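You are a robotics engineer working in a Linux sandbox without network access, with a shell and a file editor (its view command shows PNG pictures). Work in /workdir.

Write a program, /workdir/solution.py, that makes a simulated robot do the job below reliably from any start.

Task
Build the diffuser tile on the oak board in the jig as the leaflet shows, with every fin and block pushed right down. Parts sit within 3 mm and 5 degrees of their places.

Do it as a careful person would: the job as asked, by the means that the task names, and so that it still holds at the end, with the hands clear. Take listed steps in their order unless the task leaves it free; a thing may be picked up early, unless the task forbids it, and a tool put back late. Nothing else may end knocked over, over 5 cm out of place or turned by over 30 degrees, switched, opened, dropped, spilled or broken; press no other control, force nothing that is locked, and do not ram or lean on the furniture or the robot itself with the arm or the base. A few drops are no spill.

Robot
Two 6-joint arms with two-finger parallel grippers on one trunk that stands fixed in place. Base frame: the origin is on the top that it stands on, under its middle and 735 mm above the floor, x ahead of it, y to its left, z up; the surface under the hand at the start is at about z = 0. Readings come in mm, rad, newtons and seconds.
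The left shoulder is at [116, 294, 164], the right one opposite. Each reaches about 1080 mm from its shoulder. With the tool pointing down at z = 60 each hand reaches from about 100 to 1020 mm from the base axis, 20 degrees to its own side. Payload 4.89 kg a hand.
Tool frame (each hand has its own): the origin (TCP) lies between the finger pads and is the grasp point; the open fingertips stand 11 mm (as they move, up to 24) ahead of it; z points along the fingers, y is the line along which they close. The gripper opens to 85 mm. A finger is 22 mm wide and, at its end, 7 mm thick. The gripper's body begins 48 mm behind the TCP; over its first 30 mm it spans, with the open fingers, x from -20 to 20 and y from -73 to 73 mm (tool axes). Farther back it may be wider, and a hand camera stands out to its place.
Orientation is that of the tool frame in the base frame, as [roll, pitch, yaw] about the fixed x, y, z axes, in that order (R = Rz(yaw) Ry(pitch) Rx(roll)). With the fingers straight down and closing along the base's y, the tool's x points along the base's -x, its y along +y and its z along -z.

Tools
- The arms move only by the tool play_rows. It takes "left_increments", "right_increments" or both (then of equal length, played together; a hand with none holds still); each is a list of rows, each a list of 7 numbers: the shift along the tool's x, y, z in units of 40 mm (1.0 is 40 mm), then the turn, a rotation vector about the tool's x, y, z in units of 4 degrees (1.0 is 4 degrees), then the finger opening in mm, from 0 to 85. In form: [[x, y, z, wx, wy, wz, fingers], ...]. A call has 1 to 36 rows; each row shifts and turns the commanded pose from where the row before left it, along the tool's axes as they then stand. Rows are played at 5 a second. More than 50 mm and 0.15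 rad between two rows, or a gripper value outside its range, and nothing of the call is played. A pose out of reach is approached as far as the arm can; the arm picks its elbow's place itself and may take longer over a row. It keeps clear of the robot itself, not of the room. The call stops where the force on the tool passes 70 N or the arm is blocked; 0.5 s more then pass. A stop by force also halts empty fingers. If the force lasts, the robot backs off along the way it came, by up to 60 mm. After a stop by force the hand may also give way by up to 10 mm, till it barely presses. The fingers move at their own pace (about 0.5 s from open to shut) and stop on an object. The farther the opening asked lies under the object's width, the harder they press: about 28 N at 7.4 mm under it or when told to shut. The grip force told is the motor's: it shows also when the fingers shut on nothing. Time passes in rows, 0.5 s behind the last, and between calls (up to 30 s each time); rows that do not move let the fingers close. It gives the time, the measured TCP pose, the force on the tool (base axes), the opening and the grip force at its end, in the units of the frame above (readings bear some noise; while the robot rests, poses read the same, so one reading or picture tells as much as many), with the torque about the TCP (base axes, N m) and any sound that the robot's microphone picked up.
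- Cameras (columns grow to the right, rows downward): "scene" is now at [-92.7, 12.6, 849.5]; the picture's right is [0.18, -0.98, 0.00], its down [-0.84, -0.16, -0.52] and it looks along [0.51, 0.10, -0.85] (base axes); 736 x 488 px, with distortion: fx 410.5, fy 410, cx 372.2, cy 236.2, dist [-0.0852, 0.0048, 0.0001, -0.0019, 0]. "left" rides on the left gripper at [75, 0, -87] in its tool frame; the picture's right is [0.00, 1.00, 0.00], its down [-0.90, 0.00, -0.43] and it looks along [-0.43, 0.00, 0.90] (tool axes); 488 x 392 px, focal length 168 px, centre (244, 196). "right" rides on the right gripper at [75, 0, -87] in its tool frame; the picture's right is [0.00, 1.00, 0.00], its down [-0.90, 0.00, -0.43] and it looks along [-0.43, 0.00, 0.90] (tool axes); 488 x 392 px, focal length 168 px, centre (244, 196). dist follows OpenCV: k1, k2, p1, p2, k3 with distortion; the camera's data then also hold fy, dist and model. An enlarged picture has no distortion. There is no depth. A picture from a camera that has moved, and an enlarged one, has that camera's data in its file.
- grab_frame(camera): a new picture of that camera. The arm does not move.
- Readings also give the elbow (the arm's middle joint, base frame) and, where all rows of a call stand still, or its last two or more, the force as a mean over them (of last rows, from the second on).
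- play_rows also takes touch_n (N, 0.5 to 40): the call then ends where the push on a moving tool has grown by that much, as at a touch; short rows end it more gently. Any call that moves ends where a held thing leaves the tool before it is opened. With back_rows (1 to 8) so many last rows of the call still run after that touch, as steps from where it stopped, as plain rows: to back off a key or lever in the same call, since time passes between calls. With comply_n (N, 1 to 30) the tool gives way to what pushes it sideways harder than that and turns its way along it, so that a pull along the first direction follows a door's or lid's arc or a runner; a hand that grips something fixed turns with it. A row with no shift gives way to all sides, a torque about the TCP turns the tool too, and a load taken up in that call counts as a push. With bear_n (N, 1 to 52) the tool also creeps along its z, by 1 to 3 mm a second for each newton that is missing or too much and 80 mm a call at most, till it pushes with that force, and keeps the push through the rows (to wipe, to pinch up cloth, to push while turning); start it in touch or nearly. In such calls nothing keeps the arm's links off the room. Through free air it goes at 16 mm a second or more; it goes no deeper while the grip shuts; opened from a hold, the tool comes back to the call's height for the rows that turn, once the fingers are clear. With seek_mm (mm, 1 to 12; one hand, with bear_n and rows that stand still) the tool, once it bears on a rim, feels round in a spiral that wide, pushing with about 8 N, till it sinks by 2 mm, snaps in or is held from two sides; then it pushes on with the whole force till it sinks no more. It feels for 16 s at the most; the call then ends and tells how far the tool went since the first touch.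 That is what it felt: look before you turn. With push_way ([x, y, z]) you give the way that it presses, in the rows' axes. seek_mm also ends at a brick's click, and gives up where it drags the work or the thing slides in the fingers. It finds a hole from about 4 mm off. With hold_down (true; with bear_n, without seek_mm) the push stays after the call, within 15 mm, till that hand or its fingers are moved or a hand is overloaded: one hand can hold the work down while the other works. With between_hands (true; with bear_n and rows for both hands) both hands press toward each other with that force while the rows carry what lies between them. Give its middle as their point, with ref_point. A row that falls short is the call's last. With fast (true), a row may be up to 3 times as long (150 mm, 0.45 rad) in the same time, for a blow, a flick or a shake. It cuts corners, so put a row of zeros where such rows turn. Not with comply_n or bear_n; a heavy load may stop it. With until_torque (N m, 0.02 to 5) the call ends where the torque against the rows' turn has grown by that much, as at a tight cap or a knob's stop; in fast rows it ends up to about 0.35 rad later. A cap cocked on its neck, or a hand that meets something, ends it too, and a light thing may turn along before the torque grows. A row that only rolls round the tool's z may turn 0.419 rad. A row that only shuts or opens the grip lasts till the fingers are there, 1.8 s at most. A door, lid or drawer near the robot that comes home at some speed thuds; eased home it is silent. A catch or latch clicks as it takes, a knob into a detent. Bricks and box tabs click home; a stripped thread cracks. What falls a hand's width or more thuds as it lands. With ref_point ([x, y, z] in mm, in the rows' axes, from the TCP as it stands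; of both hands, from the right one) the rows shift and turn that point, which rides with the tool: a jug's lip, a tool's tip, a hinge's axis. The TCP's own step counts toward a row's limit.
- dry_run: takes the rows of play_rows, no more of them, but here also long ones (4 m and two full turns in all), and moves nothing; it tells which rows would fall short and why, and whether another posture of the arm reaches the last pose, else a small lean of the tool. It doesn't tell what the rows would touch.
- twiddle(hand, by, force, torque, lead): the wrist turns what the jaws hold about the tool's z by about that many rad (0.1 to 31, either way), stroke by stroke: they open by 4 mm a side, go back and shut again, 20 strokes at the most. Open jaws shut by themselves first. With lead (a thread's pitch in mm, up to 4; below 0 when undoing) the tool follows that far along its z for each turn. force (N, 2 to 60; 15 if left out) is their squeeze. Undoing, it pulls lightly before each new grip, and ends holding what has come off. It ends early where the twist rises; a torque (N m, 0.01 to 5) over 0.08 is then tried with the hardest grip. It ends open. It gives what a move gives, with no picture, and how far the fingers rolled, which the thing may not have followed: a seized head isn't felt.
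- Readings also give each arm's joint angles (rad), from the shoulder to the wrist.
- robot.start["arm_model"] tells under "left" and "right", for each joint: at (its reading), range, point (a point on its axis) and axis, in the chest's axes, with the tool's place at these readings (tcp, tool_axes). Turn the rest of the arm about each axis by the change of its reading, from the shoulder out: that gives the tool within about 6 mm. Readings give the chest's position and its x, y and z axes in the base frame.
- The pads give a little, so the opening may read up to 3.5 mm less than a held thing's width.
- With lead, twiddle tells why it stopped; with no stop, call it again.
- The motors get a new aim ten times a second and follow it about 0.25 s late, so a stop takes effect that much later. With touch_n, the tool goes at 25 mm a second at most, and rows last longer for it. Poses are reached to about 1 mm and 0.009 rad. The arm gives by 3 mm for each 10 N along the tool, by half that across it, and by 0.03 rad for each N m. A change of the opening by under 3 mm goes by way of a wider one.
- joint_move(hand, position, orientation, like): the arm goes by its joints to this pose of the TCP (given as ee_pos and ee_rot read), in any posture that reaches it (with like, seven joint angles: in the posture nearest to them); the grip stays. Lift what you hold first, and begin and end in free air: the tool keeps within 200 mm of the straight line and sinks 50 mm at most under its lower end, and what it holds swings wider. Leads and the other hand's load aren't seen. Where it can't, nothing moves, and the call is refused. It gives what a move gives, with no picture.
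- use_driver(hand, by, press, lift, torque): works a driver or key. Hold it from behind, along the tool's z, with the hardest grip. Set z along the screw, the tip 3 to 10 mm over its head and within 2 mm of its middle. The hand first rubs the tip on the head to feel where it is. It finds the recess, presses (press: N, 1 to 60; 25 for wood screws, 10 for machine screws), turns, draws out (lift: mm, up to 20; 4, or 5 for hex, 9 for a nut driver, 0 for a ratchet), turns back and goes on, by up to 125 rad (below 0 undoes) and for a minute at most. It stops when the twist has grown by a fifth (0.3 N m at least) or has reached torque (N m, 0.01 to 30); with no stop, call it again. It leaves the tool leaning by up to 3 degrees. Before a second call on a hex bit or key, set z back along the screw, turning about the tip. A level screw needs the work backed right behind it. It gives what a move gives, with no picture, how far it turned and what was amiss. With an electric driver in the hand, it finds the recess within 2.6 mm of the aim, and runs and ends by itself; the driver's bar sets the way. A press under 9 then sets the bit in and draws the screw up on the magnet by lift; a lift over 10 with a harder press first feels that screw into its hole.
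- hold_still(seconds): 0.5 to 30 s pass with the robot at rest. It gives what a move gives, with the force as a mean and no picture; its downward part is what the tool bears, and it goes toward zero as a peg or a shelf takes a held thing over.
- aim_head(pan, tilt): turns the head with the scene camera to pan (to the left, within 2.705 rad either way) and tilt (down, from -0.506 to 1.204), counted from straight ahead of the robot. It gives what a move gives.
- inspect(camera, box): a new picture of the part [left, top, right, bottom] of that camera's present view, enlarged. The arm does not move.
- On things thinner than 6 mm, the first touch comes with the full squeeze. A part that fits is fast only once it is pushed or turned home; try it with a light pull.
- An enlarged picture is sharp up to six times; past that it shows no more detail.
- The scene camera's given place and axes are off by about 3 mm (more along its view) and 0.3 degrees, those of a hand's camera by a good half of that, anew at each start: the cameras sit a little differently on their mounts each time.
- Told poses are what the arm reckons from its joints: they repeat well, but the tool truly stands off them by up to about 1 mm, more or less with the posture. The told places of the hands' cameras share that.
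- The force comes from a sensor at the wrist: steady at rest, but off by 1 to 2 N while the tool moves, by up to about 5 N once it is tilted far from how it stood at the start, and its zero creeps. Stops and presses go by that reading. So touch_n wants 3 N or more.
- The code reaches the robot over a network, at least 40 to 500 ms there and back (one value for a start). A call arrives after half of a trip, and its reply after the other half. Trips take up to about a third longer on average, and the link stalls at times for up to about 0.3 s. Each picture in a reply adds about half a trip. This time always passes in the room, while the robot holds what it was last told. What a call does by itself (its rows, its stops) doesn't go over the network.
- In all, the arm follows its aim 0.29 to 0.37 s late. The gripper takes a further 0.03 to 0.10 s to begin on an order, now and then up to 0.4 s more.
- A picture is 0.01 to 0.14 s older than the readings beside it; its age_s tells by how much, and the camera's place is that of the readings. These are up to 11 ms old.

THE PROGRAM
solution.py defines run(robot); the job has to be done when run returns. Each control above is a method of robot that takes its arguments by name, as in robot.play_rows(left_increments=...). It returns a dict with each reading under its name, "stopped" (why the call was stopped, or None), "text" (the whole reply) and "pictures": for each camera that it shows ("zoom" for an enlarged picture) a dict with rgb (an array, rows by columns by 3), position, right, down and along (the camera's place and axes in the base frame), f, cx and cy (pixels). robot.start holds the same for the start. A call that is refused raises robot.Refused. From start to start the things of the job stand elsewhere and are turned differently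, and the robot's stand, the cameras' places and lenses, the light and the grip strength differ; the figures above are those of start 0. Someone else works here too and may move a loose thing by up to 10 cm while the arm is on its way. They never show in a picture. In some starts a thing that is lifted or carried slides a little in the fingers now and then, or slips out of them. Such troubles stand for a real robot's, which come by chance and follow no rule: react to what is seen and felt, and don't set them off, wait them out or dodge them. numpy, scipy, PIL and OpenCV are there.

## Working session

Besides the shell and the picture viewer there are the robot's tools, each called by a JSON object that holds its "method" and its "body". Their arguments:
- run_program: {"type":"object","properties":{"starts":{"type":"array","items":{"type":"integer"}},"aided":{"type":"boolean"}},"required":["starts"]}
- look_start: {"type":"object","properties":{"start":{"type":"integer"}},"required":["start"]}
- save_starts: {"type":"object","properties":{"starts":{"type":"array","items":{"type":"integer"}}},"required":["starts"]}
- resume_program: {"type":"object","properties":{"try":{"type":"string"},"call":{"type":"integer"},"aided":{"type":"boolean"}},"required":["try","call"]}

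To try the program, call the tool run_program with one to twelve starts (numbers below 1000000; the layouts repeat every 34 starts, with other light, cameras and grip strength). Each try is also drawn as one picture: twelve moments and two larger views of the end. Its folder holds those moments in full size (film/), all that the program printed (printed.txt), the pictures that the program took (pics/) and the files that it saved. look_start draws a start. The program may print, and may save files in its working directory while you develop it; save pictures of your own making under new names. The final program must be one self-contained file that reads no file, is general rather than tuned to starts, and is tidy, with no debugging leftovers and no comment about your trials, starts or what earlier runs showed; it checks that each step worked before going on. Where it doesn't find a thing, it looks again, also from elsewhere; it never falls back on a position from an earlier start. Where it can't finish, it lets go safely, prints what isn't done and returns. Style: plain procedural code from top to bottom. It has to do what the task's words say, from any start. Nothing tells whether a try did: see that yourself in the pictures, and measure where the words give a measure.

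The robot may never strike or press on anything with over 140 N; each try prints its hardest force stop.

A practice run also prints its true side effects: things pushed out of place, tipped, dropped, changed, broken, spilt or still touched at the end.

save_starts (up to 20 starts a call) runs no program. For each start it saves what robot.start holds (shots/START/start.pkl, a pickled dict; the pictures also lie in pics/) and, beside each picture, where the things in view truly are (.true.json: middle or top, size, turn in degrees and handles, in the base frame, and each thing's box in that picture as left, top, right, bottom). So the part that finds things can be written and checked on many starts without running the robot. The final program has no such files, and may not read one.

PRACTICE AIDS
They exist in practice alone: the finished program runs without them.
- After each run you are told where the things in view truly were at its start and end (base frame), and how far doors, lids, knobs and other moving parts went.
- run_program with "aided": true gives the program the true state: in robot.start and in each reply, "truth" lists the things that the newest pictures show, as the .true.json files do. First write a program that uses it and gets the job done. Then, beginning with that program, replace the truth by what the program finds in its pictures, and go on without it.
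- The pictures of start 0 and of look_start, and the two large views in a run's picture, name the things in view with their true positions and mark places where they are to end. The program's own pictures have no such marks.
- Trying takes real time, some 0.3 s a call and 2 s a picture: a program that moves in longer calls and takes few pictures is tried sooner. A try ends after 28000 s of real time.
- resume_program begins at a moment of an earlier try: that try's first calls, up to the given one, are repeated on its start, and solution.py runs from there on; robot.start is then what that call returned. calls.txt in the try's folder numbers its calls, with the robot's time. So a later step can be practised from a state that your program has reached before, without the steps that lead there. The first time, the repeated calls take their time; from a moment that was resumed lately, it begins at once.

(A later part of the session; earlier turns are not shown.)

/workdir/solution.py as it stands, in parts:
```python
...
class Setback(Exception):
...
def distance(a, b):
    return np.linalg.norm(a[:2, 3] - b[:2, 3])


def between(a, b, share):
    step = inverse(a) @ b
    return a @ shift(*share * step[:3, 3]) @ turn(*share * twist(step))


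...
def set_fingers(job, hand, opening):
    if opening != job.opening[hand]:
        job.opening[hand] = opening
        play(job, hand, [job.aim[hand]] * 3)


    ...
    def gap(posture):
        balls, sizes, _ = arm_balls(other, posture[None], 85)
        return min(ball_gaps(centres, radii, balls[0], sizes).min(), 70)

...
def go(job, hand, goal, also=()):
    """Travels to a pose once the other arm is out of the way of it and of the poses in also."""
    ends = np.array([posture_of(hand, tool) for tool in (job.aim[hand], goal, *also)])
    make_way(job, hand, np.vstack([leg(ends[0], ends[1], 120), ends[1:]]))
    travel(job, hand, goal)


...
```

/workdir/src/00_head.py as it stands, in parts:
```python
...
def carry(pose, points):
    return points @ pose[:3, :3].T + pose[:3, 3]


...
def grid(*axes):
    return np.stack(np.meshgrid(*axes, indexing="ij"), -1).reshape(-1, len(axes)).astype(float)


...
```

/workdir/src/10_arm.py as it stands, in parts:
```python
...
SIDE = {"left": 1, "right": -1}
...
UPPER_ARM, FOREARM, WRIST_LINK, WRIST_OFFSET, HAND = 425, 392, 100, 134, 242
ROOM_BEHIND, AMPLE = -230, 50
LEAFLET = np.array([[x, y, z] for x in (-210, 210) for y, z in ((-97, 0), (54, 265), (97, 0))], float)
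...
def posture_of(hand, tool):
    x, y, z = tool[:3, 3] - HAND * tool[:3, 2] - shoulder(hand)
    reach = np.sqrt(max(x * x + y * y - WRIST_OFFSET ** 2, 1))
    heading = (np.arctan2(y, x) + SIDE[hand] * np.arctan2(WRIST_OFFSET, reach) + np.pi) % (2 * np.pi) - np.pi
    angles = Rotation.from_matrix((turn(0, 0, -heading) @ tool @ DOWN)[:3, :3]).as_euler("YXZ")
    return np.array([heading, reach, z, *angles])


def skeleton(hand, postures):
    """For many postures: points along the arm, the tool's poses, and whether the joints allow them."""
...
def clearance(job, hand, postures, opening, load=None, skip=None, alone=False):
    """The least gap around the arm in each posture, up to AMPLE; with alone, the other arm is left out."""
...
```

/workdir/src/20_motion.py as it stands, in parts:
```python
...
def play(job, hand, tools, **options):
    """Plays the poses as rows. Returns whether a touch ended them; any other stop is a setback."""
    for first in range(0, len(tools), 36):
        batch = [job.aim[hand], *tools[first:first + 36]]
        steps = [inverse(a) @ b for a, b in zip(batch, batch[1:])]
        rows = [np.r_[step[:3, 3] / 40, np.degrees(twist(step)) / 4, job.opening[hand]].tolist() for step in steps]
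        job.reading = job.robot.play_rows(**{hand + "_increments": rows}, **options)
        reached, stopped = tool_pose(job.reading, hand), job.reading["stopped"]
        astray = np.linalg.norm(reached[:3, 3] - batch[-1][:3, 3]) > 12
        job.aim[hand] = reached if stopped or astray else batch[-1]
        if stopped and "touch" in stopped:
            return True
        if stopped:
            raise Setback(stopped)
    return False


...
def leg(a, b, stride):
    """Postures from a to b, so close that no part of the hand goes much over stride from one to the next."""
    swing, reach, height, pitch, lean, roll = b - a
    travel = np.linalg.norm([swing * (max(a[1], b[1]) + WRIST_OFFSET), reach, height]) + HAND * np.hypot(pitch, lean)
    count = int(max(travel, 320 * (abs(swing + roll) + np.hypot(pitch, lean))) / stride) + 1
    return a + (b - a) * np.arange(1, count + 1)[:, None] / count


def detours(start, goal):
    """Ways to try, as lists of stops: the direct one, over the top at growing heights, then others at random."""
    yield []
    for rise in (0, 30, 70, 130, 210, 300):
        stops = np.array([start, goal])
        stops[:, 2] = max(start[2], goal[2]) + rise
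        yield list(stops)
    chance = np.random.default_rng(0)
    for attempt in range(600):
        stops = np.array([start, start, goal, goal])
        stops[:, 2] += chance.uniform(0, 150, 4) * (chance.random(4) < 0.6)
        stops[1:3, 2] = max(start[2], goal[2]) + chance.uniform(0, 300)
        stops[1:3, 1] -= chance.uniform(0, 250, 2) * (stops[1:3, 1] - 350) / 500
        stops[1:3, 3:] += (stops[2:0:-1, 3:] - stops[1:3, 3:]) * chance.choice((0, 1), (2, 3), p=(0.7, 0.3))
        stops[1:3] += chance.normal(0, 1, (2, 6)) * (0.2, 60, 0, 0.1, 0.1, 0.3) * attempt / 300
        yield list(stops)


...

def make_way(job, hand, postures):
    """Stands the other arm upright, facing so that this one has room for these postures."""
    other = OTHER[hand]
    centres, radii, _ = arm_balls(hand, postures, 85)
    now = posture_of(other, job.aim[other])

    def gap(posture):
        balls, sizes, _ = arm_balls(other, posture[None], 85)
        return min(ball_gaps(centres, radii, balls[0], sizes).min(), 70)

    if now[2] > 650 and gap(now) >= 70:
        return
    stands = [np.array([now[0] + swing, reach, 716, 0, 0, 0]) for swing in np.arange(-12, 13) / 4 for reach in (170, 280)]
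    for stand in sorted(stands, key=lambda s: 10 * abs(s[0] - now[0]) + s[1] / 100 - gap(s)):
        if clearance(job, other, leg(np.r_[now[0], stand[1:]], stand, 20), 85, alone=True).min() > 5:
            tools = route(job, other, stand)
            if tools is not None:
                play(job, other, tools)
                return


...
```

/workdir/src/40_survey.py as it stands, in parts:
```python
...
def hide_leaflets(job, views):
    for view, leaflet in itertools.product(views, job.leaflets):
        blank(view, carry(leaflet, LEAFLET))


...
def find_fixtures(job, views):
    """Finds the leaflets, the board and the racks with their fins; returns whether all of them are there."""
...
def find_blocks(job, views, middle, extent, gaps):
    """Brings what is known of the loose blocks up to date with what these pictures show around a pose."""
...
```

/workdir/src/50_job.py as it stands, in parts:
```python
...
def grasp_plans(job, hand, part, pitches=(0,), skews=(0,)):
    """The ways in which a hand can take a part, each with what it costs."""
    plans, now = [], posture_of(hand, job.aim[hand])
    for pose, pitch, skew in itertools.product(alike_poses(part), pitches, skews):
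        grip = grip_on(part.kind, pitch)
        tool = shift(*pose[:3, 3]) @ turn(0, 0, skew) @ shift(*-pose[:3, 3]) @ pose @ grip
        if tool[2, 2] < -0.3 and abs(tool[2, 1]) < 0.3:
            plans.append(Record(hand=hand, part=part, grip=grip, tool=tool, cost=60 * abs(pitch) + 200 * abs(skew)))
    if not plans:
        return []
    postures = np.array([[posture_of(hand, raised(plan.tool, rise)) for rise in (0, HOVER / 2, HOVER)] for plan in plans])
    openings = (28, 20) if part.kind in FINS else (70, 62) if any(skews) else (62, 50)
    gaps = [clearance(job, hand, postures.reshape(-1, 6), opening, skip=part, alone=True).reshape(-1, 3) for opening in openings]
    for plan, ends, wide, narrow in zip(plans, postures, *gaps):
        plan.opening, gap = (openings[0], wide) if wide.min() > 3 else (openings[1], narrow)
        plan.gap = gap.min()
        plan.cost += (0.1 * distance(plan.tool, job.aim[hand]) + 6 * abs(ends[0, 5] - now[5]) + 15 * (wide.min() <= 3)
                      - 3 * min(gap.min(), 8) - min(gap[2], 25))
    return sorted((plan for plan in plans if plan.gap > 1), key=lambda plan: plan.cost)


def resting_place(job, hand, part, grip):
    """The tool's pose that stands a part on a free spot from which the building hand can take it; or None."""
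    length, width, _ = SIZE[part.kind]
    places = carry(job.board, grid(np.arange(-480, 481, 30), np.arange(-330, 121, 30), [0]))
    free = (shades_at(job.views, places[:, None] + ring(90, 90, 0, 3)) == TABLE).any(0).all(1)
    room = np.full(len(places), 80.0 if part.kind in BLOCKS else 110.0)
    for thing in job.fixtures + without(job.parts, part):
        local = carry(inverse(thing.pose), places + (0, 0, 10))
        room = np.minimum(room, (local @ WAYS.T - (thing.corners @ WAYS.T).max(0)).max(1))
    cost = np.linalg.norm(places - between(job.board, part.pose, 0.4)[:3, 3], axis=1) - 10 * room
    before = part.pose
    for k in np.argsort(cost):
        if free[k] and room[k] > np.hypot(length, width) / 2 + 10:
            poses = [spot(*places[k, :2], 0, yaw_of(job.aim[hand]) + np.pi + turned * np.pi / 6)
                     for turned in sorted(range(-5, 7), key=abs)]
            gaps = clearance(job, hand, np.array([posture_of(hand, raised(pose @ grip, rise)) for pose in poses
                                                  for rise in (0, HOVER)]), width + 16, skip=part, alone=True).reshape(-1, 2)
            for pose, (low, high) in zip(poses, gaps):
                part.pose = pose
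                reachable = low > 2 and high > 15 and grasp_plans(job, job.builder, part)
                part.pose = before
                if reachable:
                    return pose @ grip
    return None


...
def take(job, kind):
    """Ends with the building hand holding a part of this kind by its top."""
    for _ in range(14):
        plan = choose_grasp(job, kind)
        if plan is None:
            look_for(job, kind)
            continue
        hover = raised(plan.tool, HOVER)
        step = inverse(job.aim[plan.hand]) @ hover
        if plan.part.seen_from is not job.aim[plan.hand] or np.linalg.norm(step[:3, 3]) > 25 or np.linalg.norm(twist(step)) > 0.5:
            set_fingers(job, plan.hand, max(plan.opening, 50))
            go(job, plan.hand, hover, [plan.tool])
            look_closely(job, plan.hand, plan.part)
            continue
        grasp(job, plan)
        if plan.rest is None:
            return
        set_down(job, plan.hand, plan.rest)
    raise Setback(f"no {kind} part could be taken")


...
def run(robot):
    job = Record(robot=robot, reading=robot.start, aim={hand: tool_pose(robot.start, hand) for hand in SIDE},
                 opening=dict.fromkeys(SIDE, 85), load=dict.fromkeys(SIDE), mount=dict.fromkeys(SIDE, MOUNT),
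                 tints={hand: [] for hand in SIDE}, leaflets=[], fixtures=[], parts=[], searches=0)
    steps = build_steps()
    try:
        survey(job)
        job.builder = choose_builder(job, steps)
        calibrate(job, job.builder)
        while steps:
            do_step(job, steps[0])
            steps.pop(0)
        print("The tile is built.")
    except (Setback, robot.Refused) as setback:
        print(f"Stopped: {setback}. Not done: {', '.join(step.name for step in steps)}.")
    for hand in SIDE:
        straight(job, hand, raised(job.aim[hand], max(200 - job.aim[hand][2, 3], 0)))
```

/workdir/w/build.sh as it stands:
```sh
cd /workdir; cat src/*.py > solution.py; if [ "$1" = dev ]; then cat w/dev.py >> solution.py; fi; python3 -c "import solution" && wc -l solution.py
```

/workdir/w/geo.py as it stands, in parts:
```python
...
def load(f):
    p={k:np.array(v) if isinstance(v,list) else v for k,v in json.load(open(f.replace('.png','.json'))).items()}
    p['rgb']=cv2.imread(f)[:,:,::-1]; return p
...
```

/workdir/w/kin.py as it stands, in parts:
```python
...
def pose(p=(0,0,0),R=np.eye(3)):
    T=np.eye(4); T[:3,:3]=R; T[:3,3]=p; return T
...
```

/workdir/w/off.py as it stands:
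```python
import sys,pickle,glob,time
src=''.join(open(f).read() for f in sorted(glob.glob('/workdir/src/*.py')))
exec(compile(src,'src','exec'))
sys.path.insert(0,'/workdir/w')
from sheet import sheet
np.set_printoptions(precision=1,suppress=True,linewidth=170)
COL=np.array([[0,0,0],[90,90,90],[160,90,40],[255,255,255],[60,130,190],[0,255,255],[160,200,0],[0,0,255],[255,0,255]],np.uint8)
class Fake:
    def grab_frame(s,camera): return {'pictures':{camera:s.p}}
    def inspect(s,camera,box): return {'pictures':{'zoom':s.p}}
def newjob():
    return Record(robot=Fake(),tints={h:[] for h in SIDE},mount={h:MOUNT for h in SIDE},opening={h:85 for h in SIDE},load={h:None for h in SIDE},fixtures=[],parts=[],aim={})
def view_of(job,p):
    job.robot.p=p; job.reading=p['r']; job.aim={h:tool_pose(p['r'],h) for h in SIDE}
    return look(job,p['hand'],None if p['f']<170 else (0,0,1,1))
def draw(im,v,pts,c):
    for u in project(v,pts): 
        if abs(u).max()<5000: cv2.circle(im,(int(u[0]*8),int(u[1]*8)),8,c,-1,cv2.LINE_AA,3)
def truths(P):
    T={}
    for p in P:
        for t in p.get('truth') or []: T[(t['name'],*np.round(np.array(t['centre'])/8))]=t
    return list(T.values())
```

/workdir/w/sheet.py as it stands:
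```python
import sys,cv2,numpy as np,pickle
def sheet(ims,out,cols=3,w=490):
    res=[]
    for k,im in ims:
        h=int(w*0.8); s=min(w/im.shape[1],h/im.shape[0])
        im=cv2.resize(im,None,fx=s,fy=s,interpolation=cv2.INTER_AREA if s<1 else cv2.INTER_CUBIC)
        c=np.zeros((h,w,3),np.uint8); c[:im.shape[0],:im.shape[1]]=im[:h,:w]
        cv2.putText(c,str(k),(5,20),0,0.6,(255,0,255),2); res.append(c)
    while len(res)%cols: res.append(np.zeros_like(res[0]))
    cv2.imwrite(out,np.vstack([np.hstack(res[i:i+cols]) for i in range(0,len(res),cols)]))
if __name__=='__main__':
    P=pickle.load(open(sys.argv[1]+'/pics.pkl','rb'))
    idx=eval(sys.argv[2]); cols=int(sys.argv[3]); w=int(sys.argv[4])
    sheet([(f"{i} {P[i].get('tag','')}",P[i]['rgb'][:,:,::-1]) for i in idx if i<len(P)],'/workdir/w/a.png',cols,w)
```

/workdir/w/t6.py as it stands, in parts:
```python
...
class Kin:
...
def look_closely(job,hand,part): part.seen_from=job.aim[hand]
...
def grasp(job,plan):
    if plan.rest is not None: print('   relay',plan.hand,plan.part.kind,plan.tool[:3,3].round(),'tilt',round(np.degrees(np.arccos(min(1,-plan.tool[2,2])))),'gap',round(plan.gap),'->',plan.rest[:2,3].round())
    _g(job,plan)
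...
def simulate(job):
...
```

```bash
cd /workdir && ls src w | tr '\n' ' ' && wc -l src/* && grep -rh "touch" runs/*/printed.txt | cut -c1-200 | head -4
cd w && cat > t7.py <<'E'
from t6 import *
_r=off.route
def route(job,hand,goal):
    r=_r(job,hand,goal)
    if r is None:
        s=posture_of(hand,job.aim[hand]); P=np.array([s,goal])
        print('   noroute',hand,s.round(2),goal.round(2),clearance(job,hand,P,job.opening[hand],job.load[hand]),clearance(job,hand,P,job.opening[hand],job.load[hand],alone=True))
    return r
off.route=route
np.set_printoptions(precision=2)
for s in (38,43,59):
    P=[p for p in pickle.load(open(f'../runs/011_start{s}/pics.pkl','rb')) if p['hand']!='scene']
    job=newjob(); V=[view_of(job,p) for p in P]; find_fixtures(job,V)
    hide_leaflets(job,V); job.views=V; find_blocks(job,V,job.board,(780,480),(4,7))
    print(s,[(p.kind[0],*p.pose[:2,3].round().astype(int).tolist(),[len(grasp_plans(job,h,p)) for h in SIDE]) for p in job.parts])
    job.robot=Kin(job.reading); simulate(job)
E
python3 t7.py
```

```text
src: 00_head.py 10_arm.py 20_motion.py 30_vision.py 40_survey.py 50_job.py  w: a.png b.png board1.py build.sh col.py dev.py efit.py exp1.py geo.py kin.py lay.py lib1.py m.png m0.png m12.png m18.png m24.png m30.png m6.png mont.py off.py reach.py sheet.py t1.py t2.py t3.py t4.py t5.py t6.py    79 src/00_head.py
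  119 src/10_arm.py
  125 src/20_motion.py
  211 src/30_vision.py
  156 src/40_survey.py
  338 src/50_job.py
 1028 total
38 [('b', 301, 260, [2, 2]), ('b', 266, 255, [0, 2]), ('b', 230, 251, [0, 2]), ('b', 194, 246, [0, 2]), ('w', 314, -121, [2, 2]), ('w', 308, -156, [2, 2]), ('w', 303, -192, [2, 2]), ('w', 297, -228, [2, 2]), ('y', 295, 422, [2, 2]), ('y', 198, -446, [2, 0]), ('y', 378, 406, [4, 4]), ('t', 153, -295, [4, 0]), ('t', 304, -322, [4, 0]), ('t', 364, -393, [4, 4]), ('r', 373, -313, [4, 4]), ('r', 304, 497, [4, 0]), ('r', 284, -394, [3, 0])]
 builder right [17, 17]
   relay left teal [ 153. -295.   56.] tilt 0 gap 34 -> [117. -88.]
   relay left red [304. 497.  73.] tilt 0 gap 42 -> [387. 243.]
   relay left yellow [ 198. -446.   36.] tilt 0 gap 19 -> [ 147. -148.]
   noroute right [  0.78 170.   716.     0.     0.     0.  ] [  0.77 252.71 193.5    0.     0.    -0.49] [28.28  1.66] [28.28  1.66]
   FAIL yellow block of the front row no free way {'left': array([ -1.18, 170.  , 716.  ,   0.  ,   0.  ,   0.  ]), 'right': array([  0.78, 170.  , 716.  ,   0.  ,   0.  ,   0.  ])}
  rows 1566 14.7
43 [('b', 363, 235, [2, 2]), ('b', 327, 230, [2, 2]), ('b', 292, 224, [2, 2]), ('b', 256, 219, [0, 2]), ('w', 321, -124, [2, 2]), ('w', 314, -159, [2, 2]), ('w', 308, -195, [2, 2]), ('w', 302, -230, [2, 2]), ('y', 346, 430, [4, 4]), ('y', 191, -401, [1, 0]), ('y', 103, 270, [0, 2]), ('t', 107, -225, [4, 0]), ('t', 301, -301, [4, 0]), ('t', 424, -373, [0, 1]), ('r', 370, -293, [4, 3]), ('r', 175, 269, [0, 4]), ('r', 297, -423, [4, 0])]
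 builder right [17, 17]
   relay left teal [ 107. -225.   55.] tilt 0 gap 39 -> [116. -62.]
   relay left yellow [ 191. -401.   36.] tilt 0 gap 18 -> [ 177. -152.]
   noroute right [  1.28 170.   716.     0.     0.     0.  ] [  0.68 259.96 193.5    0.     0.    -0.56] [50.    7.09] [50.    7.09]
   FAIL yellow block of the front row no free way {'left': array([ -1.14, 170.  , 716.  ,   0.  ,   0.  ,   0.  ]), 'right': array([  1.28, 170.  , 716.  ,   0.  ,   0.  ,   0.  ])}
  rows 1407 18.7
59 [('b', 261, -136, [2, 2]), ('b', 251, -171, [2, 2]), ('b', 241, -205, [2, 0]), ('b', 232, -240, [2, 0]), ('w', 721, -272, [0, 2]), ('w', 685, -278, [0, 2]), ('w', 650, -285, [0, 2]), ('w', 615, -292, [0, 2]), ('y', 847, -400, [0, 4]), ('t', 701, -113, [0, 3]), ('t', 801, -270, [0, 4]), ('t', 863, -135, [0, 4]), ('r', 779, -121, [0, 2]), ('r', 868, -211, [0, 4])]
 builder right [17, 17]
   relay left birch [ 241. -205.   56.] tilt 0 gap 7 -> [ 349. -384.]
   relay left birch [ 232. -240.   56.] tilt 0 gap 11 -> [ 349. -384.]
   FAIL yellow block of the middle row no plan for yellow[] {'left': array([ -1.07, 170.  , 716.  ,   0.  ,   0.  ,   0.  ]), 'right': array([  0.32, 525.7 , 208.  ,  -0.  ,   0.  ,   1.25])}
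  rows 1118 7.9
```

```bash
cd /workdir/w && cat > t8.py <<'E'
from off import *
ims=[]
for f in ('../runs/011_start59/pics/','../runs/011_start44/pics/'):
    print(sorted(glob.glob(f+'*.png'))[:14])
for s in (10,25,3,21):
    ims.append((s,cv2.imread(f'../shots/{s}/pics/000_scene.png')))
P=pickle.load(open('../runs/011_start59/pics.pkl','rb')); Q=pickle.load(open('../runs/011_start55/pics.pkl','rb'))
for k in (1,3,6,7): ims.append((f'59 {k}',(255*(P[k]['rgb'][:,:,::-1]/255.)**0.6).astype(np.uint8)))
for k in (1,2,3,7): ims.append((f'55 {k}',(255*(Q[k]['rgb'][:,:,::-1]/255.)**0.6).astype(np.uint8)))
sheet(ims,'a.png',4,488)
E
python3 t8.py | cut -c1-300
```

```text
['../runs/011_start59/pics/000_left.png', '../runs/011_start59/pics/000_right.png', '../runs/011_start59/pics/000_scene.png', '../runs/011_start59/pics/005_left.png', '../runs/011_start59/pics/007_left.png', '../runs/011_start59/pics/011_left.png', '../runs/011_start59/pics/014_left.png', '../runs/0
['../runs/011_start44/pics/000_left.png', '../runs/011_start44/pics/000_right.png', '../runs/011_start44/pics/000_scene.png', '../runs/011_start44/pics/004_left.png', '../runs/011_start44/pics/007_left.png', '../runs/011_start44/pics/011_left.png', '../runs/011_start44/pics/014_left.png', '../runs/0
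```

View /workdir/w/a.png

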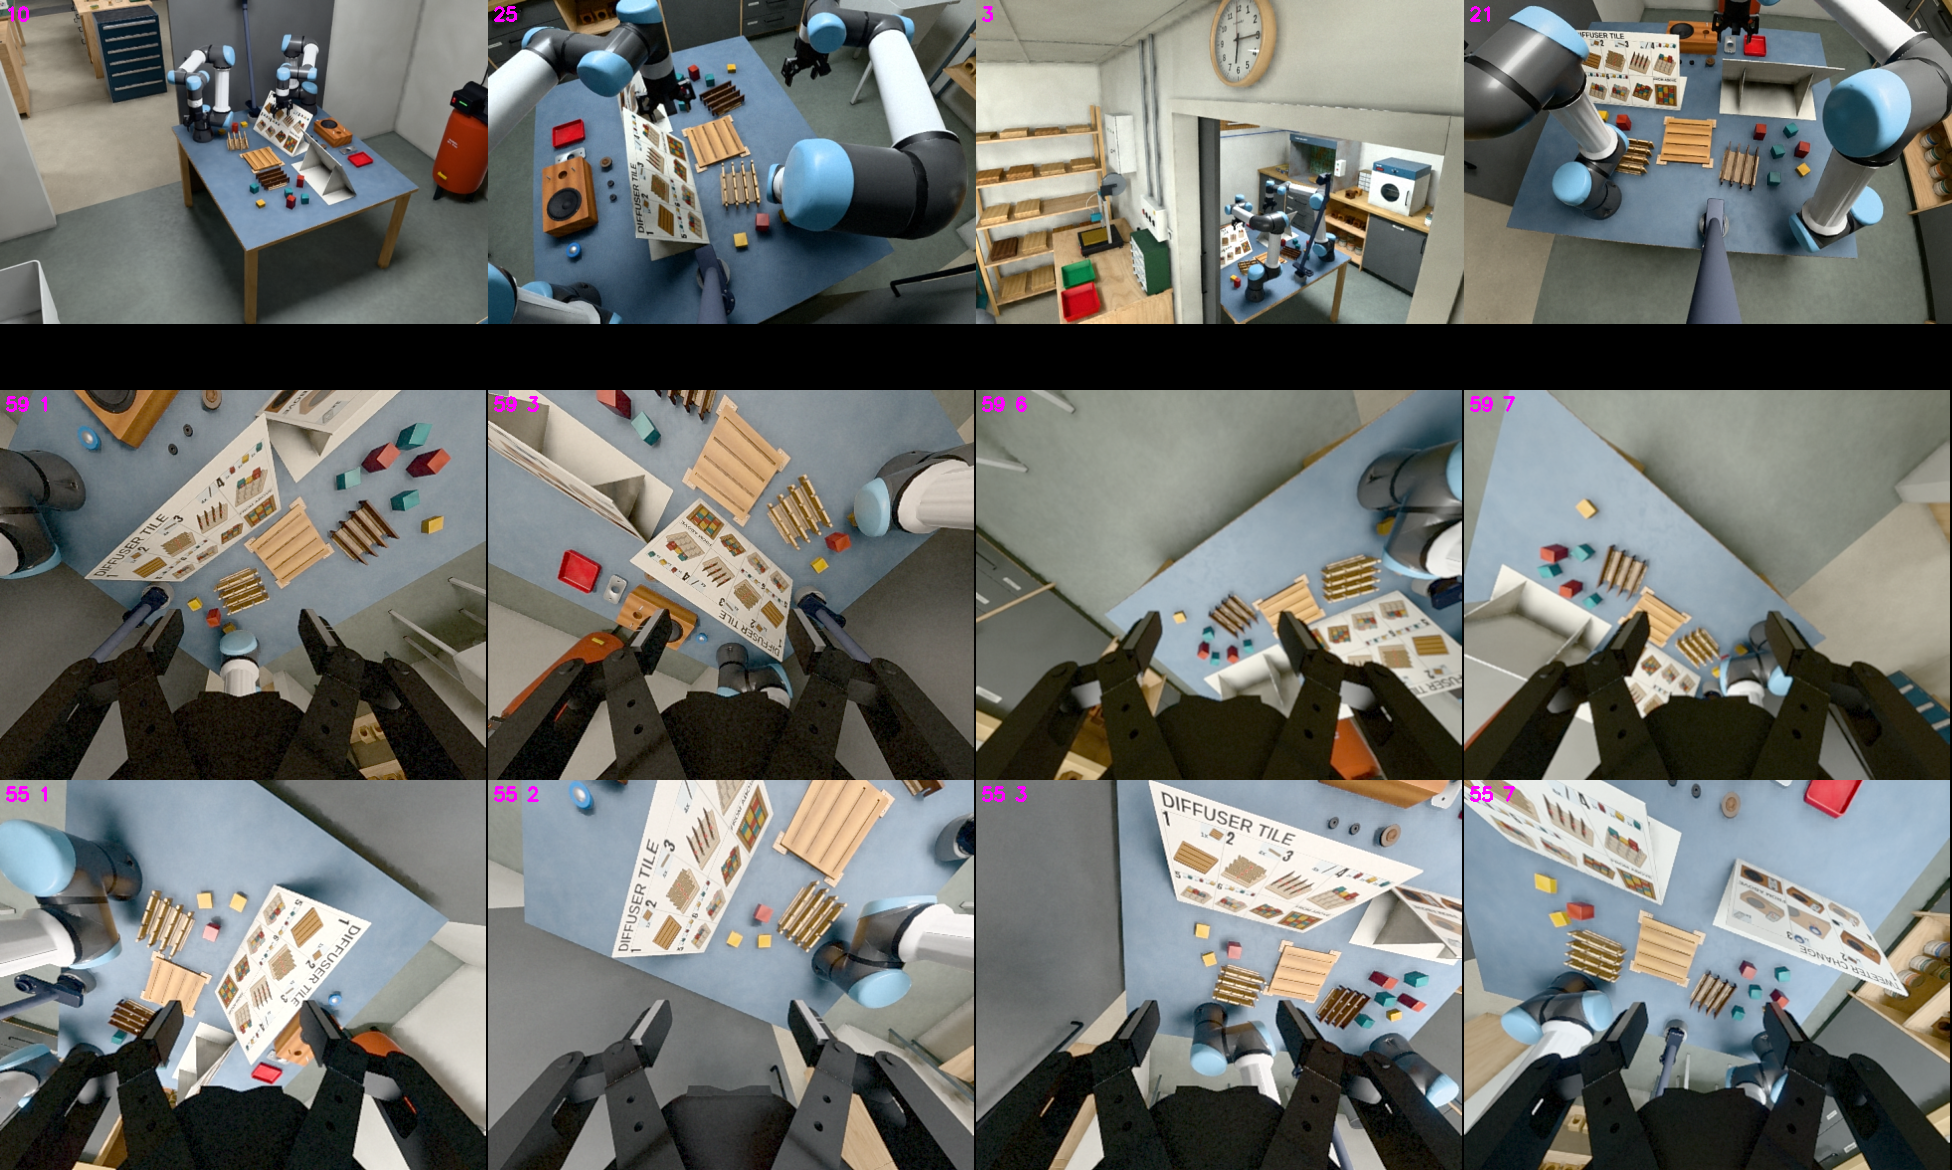

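```bash
cd /workdir/w && cat > t8.py <<'E'
from off import *
from kin import back
import kin
ims=[]
for s,ks in ((55,(0,1,3)),(37,(0,)),(34,(1,3)),(61,(1,3))):
    P=[p for p in pickle.load(open(f'../runs/011_start{s}/pics.pkl','rb')) if p['hand']!='scene']
    job=newjob(); V=[view_of(job,p) for p in P]; find_fixtures(job,V)
    for k in ks:
        im=(255*(P[k]['rgb'][:,:,::-1]/255.)**0.55).astype(np.uint8).copy()
        for X,c in ((-600,(0,255,0)),(-800,(0,0,255)),(-1000,(255,0,0)),(-1200,(0,255,255))):
            draw(im,V[k],carry(job.board,grid([X],np.arange(-800,1001,100),[-735])),c)
        ims.append((f'{s} {k}',im))
sheet(ims,'a.png',4,488)
E
python3 t8.py | cut -c1-300
```

```text
(no output)
```

View /workdir/w/a.png

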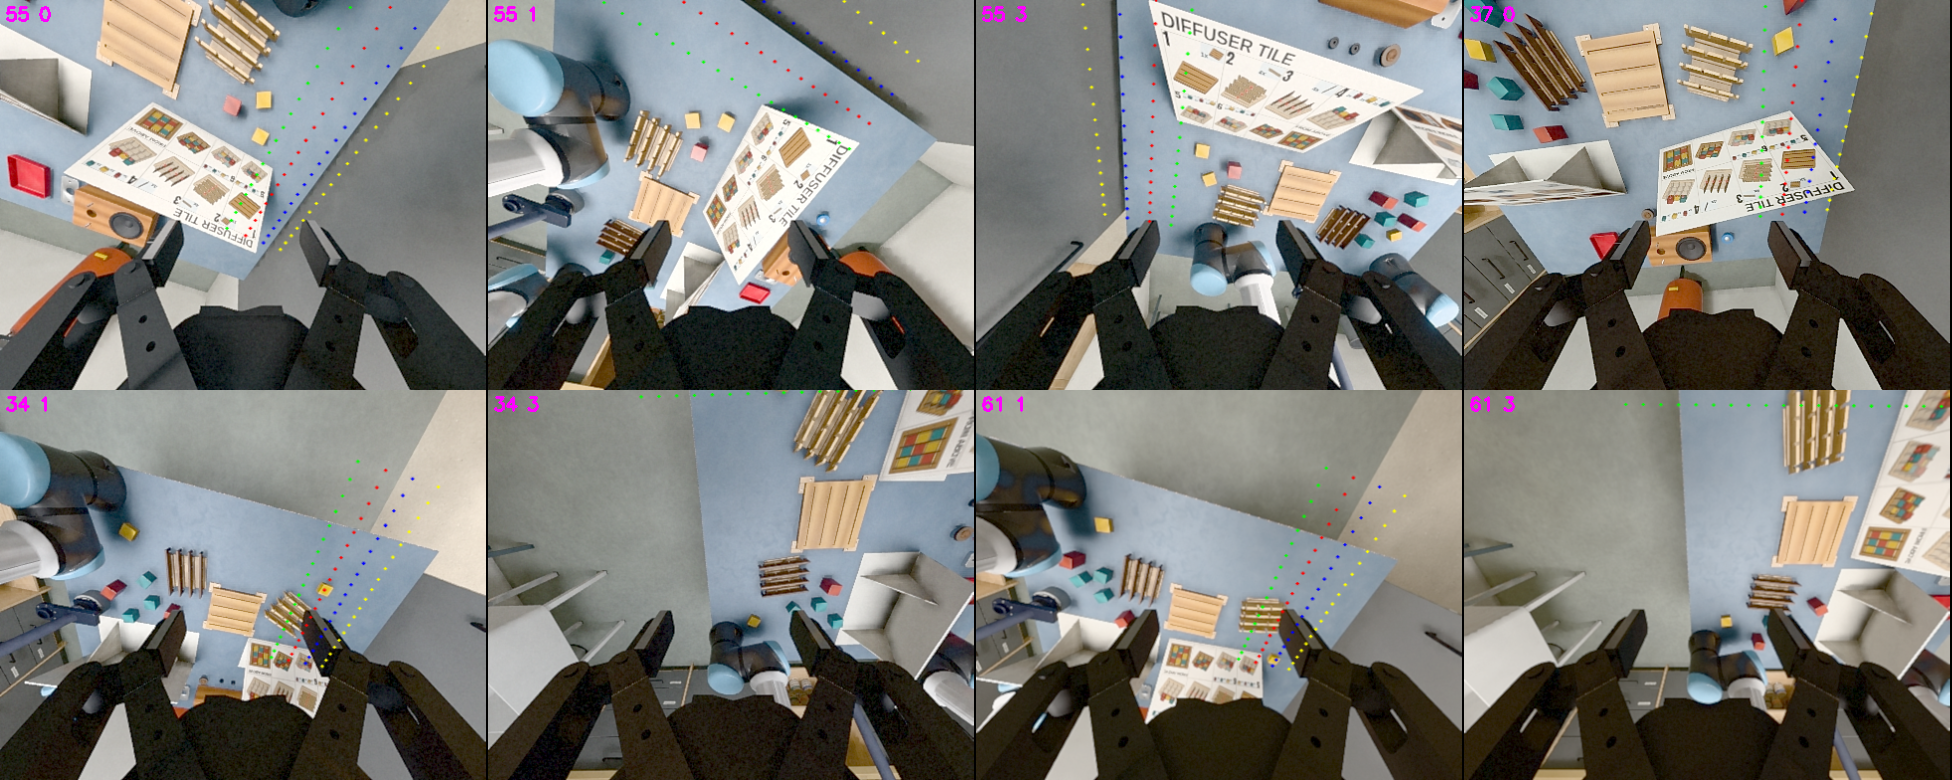

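```bash
cd /workdir && grep -n "stopped" runs/010_start0/solution.py | head; cat runs/0{07,08,09,10}*/printed.txt | grep -o "[A-Za-z][a-z]* [a-z]* [a-z]* [a-z]*[^\[]*" | cut -c1-100 | sort | uniq -c | sort -rn | head -8
python3 - <<'E'
s=open('src/10_arm.py').read()
s=s.replace("ROOM_BEHIND, AMPLE = -230, 50","ROOM_BEHIND, AMPLE = -340, 50")
open('src/10_arm.py','w').write(s)
s=open('src/50_job.py').read()
s=s.replace("""        plan.gap = gap.min()
        plan.cost += (0.1 * distance(plan.tool, job.aim[hand]) + 6 * abs(ends[0, 5] - now[5]) + 15 * (wide.min() <= 3)
                      - 3 * min(gap.min(), 8) - min(gap[2], 25))
""","""        plan.gap, plan.headroom = gap.min(), gap[2]
        failures = sum(failed == hand and np.abs(tool - plan.tool).max() < 8 and tool[:3, 0] @ plan.tool[:3, 0] > 0.9
                       for failed, tool in job.failures)
        plan.cost += (0.1 * distance(plan.tool, job.aim[hand]) + 6 * abs(ends[0, 5] - now[5]) + 15 * (wide.min() <= 3)
                      - 3 * min(plan.gap, 8) - min(plan.headroom, 25) + 100 * failures)
""")
s=s.replace("between(job.board, part.pose, 0.4)[:3, 3]","(0.7 * job.board + 0.3 * part.pose)[:3, 3]")
s=s.replace("reachable = low > 2 and high > 15 and grasp_plans(job, job.builder, part)","reachable = low > 2 and high > 20 and any(plan.headroom > 25 for plan in grasp_plans(job, job.builder, part))")
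old=s[s.index("        if plan.part.seen_from is not job.aim[plan.hand] or"):s.index("        if plan.rest is None:\n            return\n        set_down")]
new='''        try:
            if plan.part.seen_from is not job.aim[plan.hand] or np.abs(step[:3, 3]).max() > 25 or step[0, 0] < 0.85:
                set_fingers(job, plan.hand, max(plan.opening, 50))
                go(job, plan.hand, hover, [plan.tool])
                look_closely(job, plan.hand, plan.part)
                continue
            grasp(job, plan)
        except Setback:
            job.failures.append((plan.hand, plan.tool))
            raise
'''
s=s.replace(old,new)
s=s.replace("parts=[], searches=0)","parts=[], failures=[], searches=0)")
open('src/50_job.py','w').write(s)
s=open('w/off.py').read()
s=s.replace("parts=[],aim={})","parts=[],aim={},failures=[],searches=0)")
open('w/off.py','w').write(s)
E
cd w && python3 t6.py
```

```text
41:            if s.r['stopped']: break
112:        print(tag,F[:3,3],np.degrees(Rot.from_matrix(F[:3,:3]).as_rotvec()),'F',b.r[h+'_ft_force'],'w',b.r[h+'_width'],'stop' if b.r['stopped'] else '',[k for k in b.r if 'sound' in k or 'hear' in k])
      5 stopped in row 5 (left hand): the force on the tool changed by as much as was asked; the commanded p
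      4 left joints allow a turn about the tool's z of: 
      4 P stopped in row 5 (left hand): the force on the tool changed by as much as was asked; the commanded
      2 stopped in row 8 (left hand): the force on the tool changed by as much as was asked; the commanded p
      2 stopped in row 4 (left hand): the force on the tool changed by as much as was asked; the commanded p
      2 P stopped in row 8 (left hand): the force on the tool changed by as much as was asked; the commanded
      2 P stopped in row 4 (left hand): the force on the tool changed by as much as was asked; the commanded
      1 stopped in row 7 (left hand): the force on the tool changed by as much as was asked; the commanded p
34 True [('birch', array([773., 177.])), ('walnut', array([389., 215.]))] 180
 builder left [17, 17]
   relay right yellow [138. 305.  36.] tilt 0 gap 19 -> [473. 286.]
   relay left yellow [939.  18.  35.] tilt 15 gap 2 -> [647. 288.]
   relay left teal [137. -21.  55.] tilt 0 gap 3 -> [322.  47.]
   relay left red [910.  97.  73.] tilt 15 gap 50 -> [651. 291.]
  rows 1619 18.6
37 True [('birch', array([375., 246.])), ('walnut', array([ 294., -230.]))] -90
 builder left [17, 17]
   relay right yellow [150. 283.  35.] tilt 0 gap 19 -> [117. 122.]
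   FAIL teal block of the front row no plan for teal[] {'left': array([ -0.8, 469.2, 208. ,  -0. ,  -0. ,   0.8]), 'right': array([  1.2, 170. , 716. ,   0. ,   0. ,   0. ])}
  rows 1335 5.2
38 True [('birch', array([301., 260.])), ('walnut', array([ 314., -121.]))] -90
 builder left [17, 17]
  rows 1414 1.9
43 True [('birch', array([363., 235.])), ('walnut', array([ 321., -124.]))] -90
 builder right [17, 17]
   FAIL yellow block of the front row no free way {'left': array([ -1.7, 170. , 716. ,   0. ,   0. ,   0. ]), 'right': array([  1.8, 170. , 716. ,   0. ,   0. ,   0. ])}
  rows 1161 4.4
55 True [('birch', array([290., 341.])), ('walnut', array([233., -27.]))] -90
 builder right [17, 17]
   relay left yellow [322. 470.  36.] tilt 0 gap 19 -> [116. 190.]
   relay left yellow [413. 508.  36.] tilt 0 gap 19 -> [386. 311.]
   relay left yellow [ 226. -327.   36.] tilt 0 gap 10 -> [ 357. -169.]
  rows 1766 12.4
59 True [('birch', array([ 261., -136.])), ('walnut', array([ 721., -272.]))] 0
 builder right [17, 17]
   FAIL yellow block of the middle row no plan for yellow[] {'left': array([ -0.7, 170. , 716. ,   0. ,   0. ,   0. ]), 'right': array([  0.3, 525.7, 208. ,   0. ,   0. ,   1.2])}
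  rows 843 1.3
61 True [('birch', array([801.,  92.])), ('walnut', array([370., 163.]))] 180
 builder left [17, 17]
   relay right yellow [186. 332.  36.] tilt 0 gap 19 -> [441. 285.]
   relay left yellow [932. 160.  35.] tilt 15 gap 17 -> [649. 290.]
   relay left yellow [932. -54.  29.] tilt 45 gap 5 -> [650. 300.]
   relay left red [1031.  -23.   65.] tilt 53 gap 30 -> [705.  31.]
  rows 1668 13.8
```

```bash
cd /workdir && sed -i 's/if stopped and "touch" in stopped:/if stopped and "as much as was asked" in stopped:/' src/20_motion.py && cd w && sed -i 's/for s in (38,43,59):/for s in (43,):/' t7.py && python3 t7.py
```

```text
43 [('b', 363, 235, [2, 2]), ('b', 327, 230, [2, 2]), ('b', 292, 224, [2, 2]), ('b', 256, 219, [2, 2]), ('w', 321, -124, [2, 2]), ('w', 314, -159, [2, 2]), ('w', 308, -195, [2, 2]), ('w', 302, -230, [2, 2]), ('y', 346, 430, [4, 4]), ('y', 191, -401, [1, 0]), ('y', 103, 270, [0, 2]), ('t', 107, -225, [4, 0]), ('t', 301, -301, [4, 4]), ('t', 424, -373, [0, 1]), ('r', 370, -293, [4, 3]), ('r', 175, 269, [0, 4]), ('r', 297, -423, [4, 3])]
 builder right [17, 17]
   noroute left [ -1.73 170.   716.     0.     0.     0.  ] [ -1.25 820.37 193.5    0.     0.    -1.77] [50.   23.85] [50.   23.85]
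   FAIL yellow block of the front row no free way {'left': array([ -1.73, 170.  , 716.  ,   0.  ,   0.  ,   0.  ]), 'right': array([  1.78, 170.  , 716.  ,   0.  ,   0.  ,   0.  ])}
  rows 1161 5.0
```

```bash
cd /workdir && python3 - <<'E'
s=open('src/20_motion.py').read()
i,j=s.index("def detours("),s.index("def make_way(")
s=s[:i]+'''def stopovers(start, goal):
    """Postures to try on the way: above both ends at growing heights, then others at random."""
    for rise, end in itertools.product((0, 30, 70, 130, 220), (start, goal)):
        yield np.r_[end[:2], max(min(start[2], 400), min(goal[2], 400)) + rise, end[3:]]
    chance = np.random.default_rng(0)
    for attempt in range(900):
        share = np.clip(chance.uniform(-0.4, 1.4, 6), 0, 1)
        spread = np.array([0.5, 150, 150, 0.15, 0.15, 0.5]) * min(0.2 + attempt / 200, 1.3)
        yield start + (goal - start) * share + chance.normal(0, spread) + (0, 0, 50, 0, 0, 0)


def route(job, hand, goal):
    """Poses that lead the hand to a posture without touching anything, or None."""
    def gaps(*postures):
        return clearance(job, hand, np.vstack(postures), job.opening[hand], job.load[hand])

    def free(a, b):
        found = gaps(a, leg(a, b, 15))
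        along = np.arange(len(found)) / 2
        return (found >= np.minimum(np.minimum(found[0] + along, found[-1] + along[::-1]) - 2, 10)).all()

    def poses(stops):
        return list(skeleton(hand, np.vstack([np.vstack([leg(a, b, 42), b]) for a, b in zip(stops, stops[1:])]))[1])

    start = posture_of(hand, job.aim[hand])
    if gaps(goal)[0] <= 0:
        return None
    if free(start, goal):
        return poses([start, goal])
    sides = [[start]], [[goal]]
    for stop in stopovers(start, goal):
        if gaps(stop)[0] > 10:
            joined = []
            for ways in sides:
                nearest = sorted(ways, key=lambda way: 12 * len(way) + len(leg(way[-1], stop, 42)))[:3]
                joined += [way + [stop] for way in itertools.islice((way for way in nearest if free(way[-1], stop)), 1)]
                ways += joined[-1:] if joined and joined[-1][0] is ways[0][0] else []
            if len(joined) == 2:
                return poses(joined[0] + joined[1][-2::-1])
    return None


'''+s[j:]
s=s.replace('''                joined += [way + [stop] for way in itertools.islice((way for way in nearest if free(way[-1], stop)), 1)]
                ways += joined[-1:] if joined and joined[-1][0] is ways[0][0] else []
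''','''                way = next((way for way in nearest if free(way[-1], stop)), None)
                if way:
                    ways.append(way + [stop])
                    joined.append(ways[-1])
''')
open('src/20_motion.py','w').write(s)
E
cd w && python3 t6.py | grep -v relay; cd .. && sh w/build.sh dev
```

```text
34 True [('birch', array([773., 177.])), ('walnut', array([389., 215.]))] 180
 builder left [17, 17]
  rows 1621 11.0
37 True [('birch', array([375., 246.])), ('walnut', array([ 294., -230.]))] -90
 builder left [17, 17]
   FAIL teal block of the front row no plan for teal[] {'left': array([ -0.8, 469.2, 208. ,  -0. ,  -0. ,   0.8]), 'right': array([  1.2, 170. , 716. ,   0. ,   0. ,   0. ])}
  rows 1338 4.3
38 True [('birch', array([301., 260.])), ('walnut', array([ 314., -121.]))] -90
 builder left [17, 17]
  rows 1414 2.1
43 True [('birch', array([363., 235.])), ('walnut', array([ 321., -124.]))] -90
 builder right [17, 17]
  rows 1643 6.8
55 True [('birch', array([290., 341.])), ('walnut', array([233., -27.]))] -90
 builder right [17, 17]
  rows 1766 13.5
59 True [('birch', array([ 261., -136.])), ('walnut', array([ 721., -272.]))] 0
 builder right [17, 17]
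   FAIL yellow block of the middle row no plan for yellow[] {'left': array([ -0.7, 170. , 716. ,   0. ,   0. ,   0. ]), 'right': array([  0.3, 525.7, 208. ,   0. ,   0. ,   1.2])}
  rows 843 1.3
61 True [('birch', array([801.,  92.])), ('walnut', array([370., 163.]))] 180
 builder left [17, 17]
  rows 1668 15.0
1102 solution.py
```

{"method": "run_program", "body": {"starts": [0], "aided": true}}

```text
start 0: the program ran to its end; ended at 5443 s after 2391 calls; force stops 0; side effects: none; picture: runs/012_start0/film.png
truly, at the start (base frame, mm): birch fin middle [771.0, 176.0, 29.0], turned 154.0 degrees; walnut fin middle [388.0, 212.0, 26.0], turned -83.0 degrees; birch fin middle [755.0, 144.0, 29.0], turned 154.0 degrees; walnut fin middle [352.0, 208.0, 26.0], turned -83.0 degrees; birch fin middle [739.0, 111.0, 29.0], turned 154.0 degrees; walnut fin middle [317.0, 204.0, 26.0], turned -83.0 degrees; birch fin middle [723.0, 79.0, 29.0], turned 154.0 degrees; walnut fin middle [281.0, 199.0, 26.0], turned -83.0 degrees; medium teal block middle [221.0, 59.0, 23.0], turned -174.0 degrees; short yellow block middle [839.0, 258.0, 13.0], turned 172.0 degrees; tall red block middle [93.0, 92.0, 32.0], turned 149.0 degrees; short yellow block middle [940.0, 16.0, 13.0], turned 172.0 degrees; tall red block middle [301.0, 37.0, 32.0], turned 171.0 degrees; medium teal block middle [140.0, -23.0, 23.0], turned -171.0 degrees; tall red block middle [908.0, 93.0, 32.0], turned -148.0 degrees; medium teal block middle [202.0, 150.0, 23.0], turned 144.0 degrees
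truly, at the end (base frame, mm): birch fin middle [530.0, 52.0, 35.0], turned -180.0 degrees; walnut fin middle [388.0, 212.0, 26.0], turned -83.0 degrees; birch fin middle [531.0, 4.0, 35.0], turned 0.0 degrees; walnut fin middle [352.0, 208.0, 26.0], turned -83.0 degrees; birch fin middle [739.0, 111.0, 29.0], turned 154.0 degrees; walnut fin middle [317.0, 204.0, 26.0], turned -83.0 degrees; birch fin middle [723.0, 79.0, 29.0], turned 154.0 degrees; walnut fin middle [281.0, 199.0, 26.0], turned -83.0 degrees; medium teal block middle [221.0, 59.0, 23.0], turned -174.0 degrees; short yellow block middle [839.0, 258.0, 13.0], turned 172.0 degrees; tall red block middle [93.0, 92.0, 32.0], turned 149.0 degrees; short yellow block middle [940.0, 16.0, 13.0], turned 172.0 degrees; tall red block middle [301.0, 37.0, 32.0], turned 171.0 degrees; medium teal block middle [140.0, -23.0, 23.0], turned -171.0 degrees; tall red block middle [908.0, 93.0, 32.0], turned -148.0 degrees; medium teal block middle [202.0, 150.0, 23.0], turned 144.0 degrees
birch fin 3: no birch part could be taken
birch fin 3: no birch part could be taken
birch fin 3: no birch part could be taken
birch fin 3: no birch part could be taken
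birch fin 3: no birch part could be taken
birch fin 3: no birch part could be taken
Stopped: gave up on the birch fin 3. Not done: birch fin 3, birch fin 4, walnut fin 1, walnut fin 2, walnut fin 3, walnut fin 4, yellow block of the back row, teal block of the back row, red block of the back row, yellow block of the middle row, teal block of the middle row, red block of the middle row, yellow block of the front row, teal block of the front row, red block of the front row.
calls 2391 pics 525 [2387 5436.9
```

```bash
cd /workdir && grep -v " play " runs/012_start0/log.txt | head -30 | cut -c1-420; grep " play " runs/012_start0/log.txt | head -12 | cut -c1-200
```

```text
[ 39   81.9] survey board (532.1,73.5,0.0,179.6) leaf ['(195.2,-166.0,0.0,-0.0)', '(825.8,-139.6,0.0,178.6)'] b(769.5,175.2,6.0,154.3) w(388.8,214.4,6.0,98.2) y(143.2,305.5,0.0,58.4) y(838.5,257.9,0.0,-11.0) y(939.9,16.2,0.0,-2.2) t(199.4,152.5,0.0,47.1) t(138.9,-22.7,0.0,5.5) t(218.1,58.3,0.0,83.6) r(909.5,93.1,0.0,34.6) r(91.8,91.4,0.0,59.2) r(300.3,36.0,0.0,-4.5)
[ 57  127.0] calibrate left board (530.1,75.1,-0.4,-179.9) mount [ 74.7  -0.2 -86.5]
[ 61  132.3] look_closely #15 l NOT SEEN birch
[ 64  135.3] look_closely #16 l NOT SEEN birch
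[ 67  138.6] look_closely #17 l b(756.3,143.6,6.0,154.1) err[ 1.3 -0.4  0. ] 0
[ 73  151.7] grasp l birch (756.3,143.6,55.9,-25.9) tilt 0 open 28 gap 5 w 5.9 
[ 78  160.6] measure_load #18 (array([ 0.1, -0.1,  0.4, -1.3]), np.float64(0.8392857142857143)) true-held [-0.4  0.1 -0.1] tilt 1 z[95.0, 142.0]
[ 80  164.8] push left 2.0 f [-2.5 -0.2  5.9]
[ 92  182.7] press_home birch fin 1 [-0.3 -0.2]
[ 96  188.9] look_closely #19 l b(770.3,176.7,6.0,154.1) err[-0.7  0.7  0. ] 0
[103  202.6] grasp l birch (770.3,176.7,55.9,154.1) tilt 0 open 28 gap 11 w 5.9 
[106  206.5] measure_load #20 (array([-0. , -0. ,  1.6, -0.5]), np.float64(1.0)) true-held [ 0.5 -0.4 -1.2] tilt 0 z[95.0, 141.0]
[109  211.9] push left 1.4 f [ 0.  -1.1  2.8]
[121  229.7] press_home birch fin 2 [-0.2  0.1]
[146  273.1] look_for #26 birch 
[173  325.5] look_for #32 birch 
[202  402.0] look_for #38 birch 
[229  468.1] look_for #44 birch 
[254  519.6] look_for #50 birch 
[281  580.0] look_for #56 birch 
[306  652.7] look_for #62 birch 
[330  696.1] look_for #68 birch 
[358  764.9] look_for #74 birch 
[386  844.1] look_for #80 birch 
[408  884.8] look_for #86 birch 
[435  937.3] look_for #92 birch 
[466 1015.2] look_for #98 birch 
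[491 1078.7] look_for #104 birch 
[491 1078.7] SETBACK in take no birch part could be taken [('left', '(47.7,118.7,330.4,-159.8)', 0.0)]
[521 1136.7] look_for #110 birch 
[ 72  150.2] play l (756.3,143.6,79.9,-25.9)  true-held [-1.2 -0.  -0. ] tilt 0 z[30.0, 76.0]
[ 73  151.7] play l (756.3,143.6,135.9,-25.9)  true-held [-1.  -0.2 -0.4] tilt 0 z[86.0, 132.0]
[ 74  157.2] play l (530.1,4.6,145.5,-179.9)  true-held [-0.7 -0.  -0.3] tilt 0 z[96.0, 143.0]
[ 75  158.3] play l (530.1,4.6,145.5,-179.9)  true-held [-0.6 -0.1 -0.2] tilt 0 z[96.0, 143.0]
[ 76  159.5] play l (530.1,4.6,145.5,-179.9)  true-held [-0.6 -0.1  0.6] tilt 0 z[96.0, 143.0]
[ 77  160.6] play l (530.1,4.6,145.5,-179.9)  true-held [-0.6  0.1  0.3] tilt 1 z[95.0, 142.0]
[ 79  162.7] play l (530.6,4.6,75.9,-179.9)  true-held [-1.   0.2 -0.3] tilt 1 z[24.0, 73.0]
[ 80  164.8] play l (530.5,4.7,59.9,-180.0)  true-held [-1.4 -0.6 -0.4] tilt 0 z[12.0, 58.0]
[102  201.0] play l (770.3,176.7,79.9,154.1)  true-held [-0.2  0.3 -0.2] tilt 0 z[30.0, 76.0]
[103  202.6] play l (770.3,176.7,135.9,154.1)  true-held [-0.3  0.3  0.4] tilt 0 z[86.0, 132.0]
[104  205.3] play l (530.1,51.6,145.5,-179.9)  true-held [ 0.2 -0.3 -0.3] tilt 0 z[96.0, 142.0]
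[105  206.5] play l (530.1,51.6,145.5,-179.9)  true-held [ 0.4 -0.4  0.5] tilt 0 z[95.0, 141.0]
```

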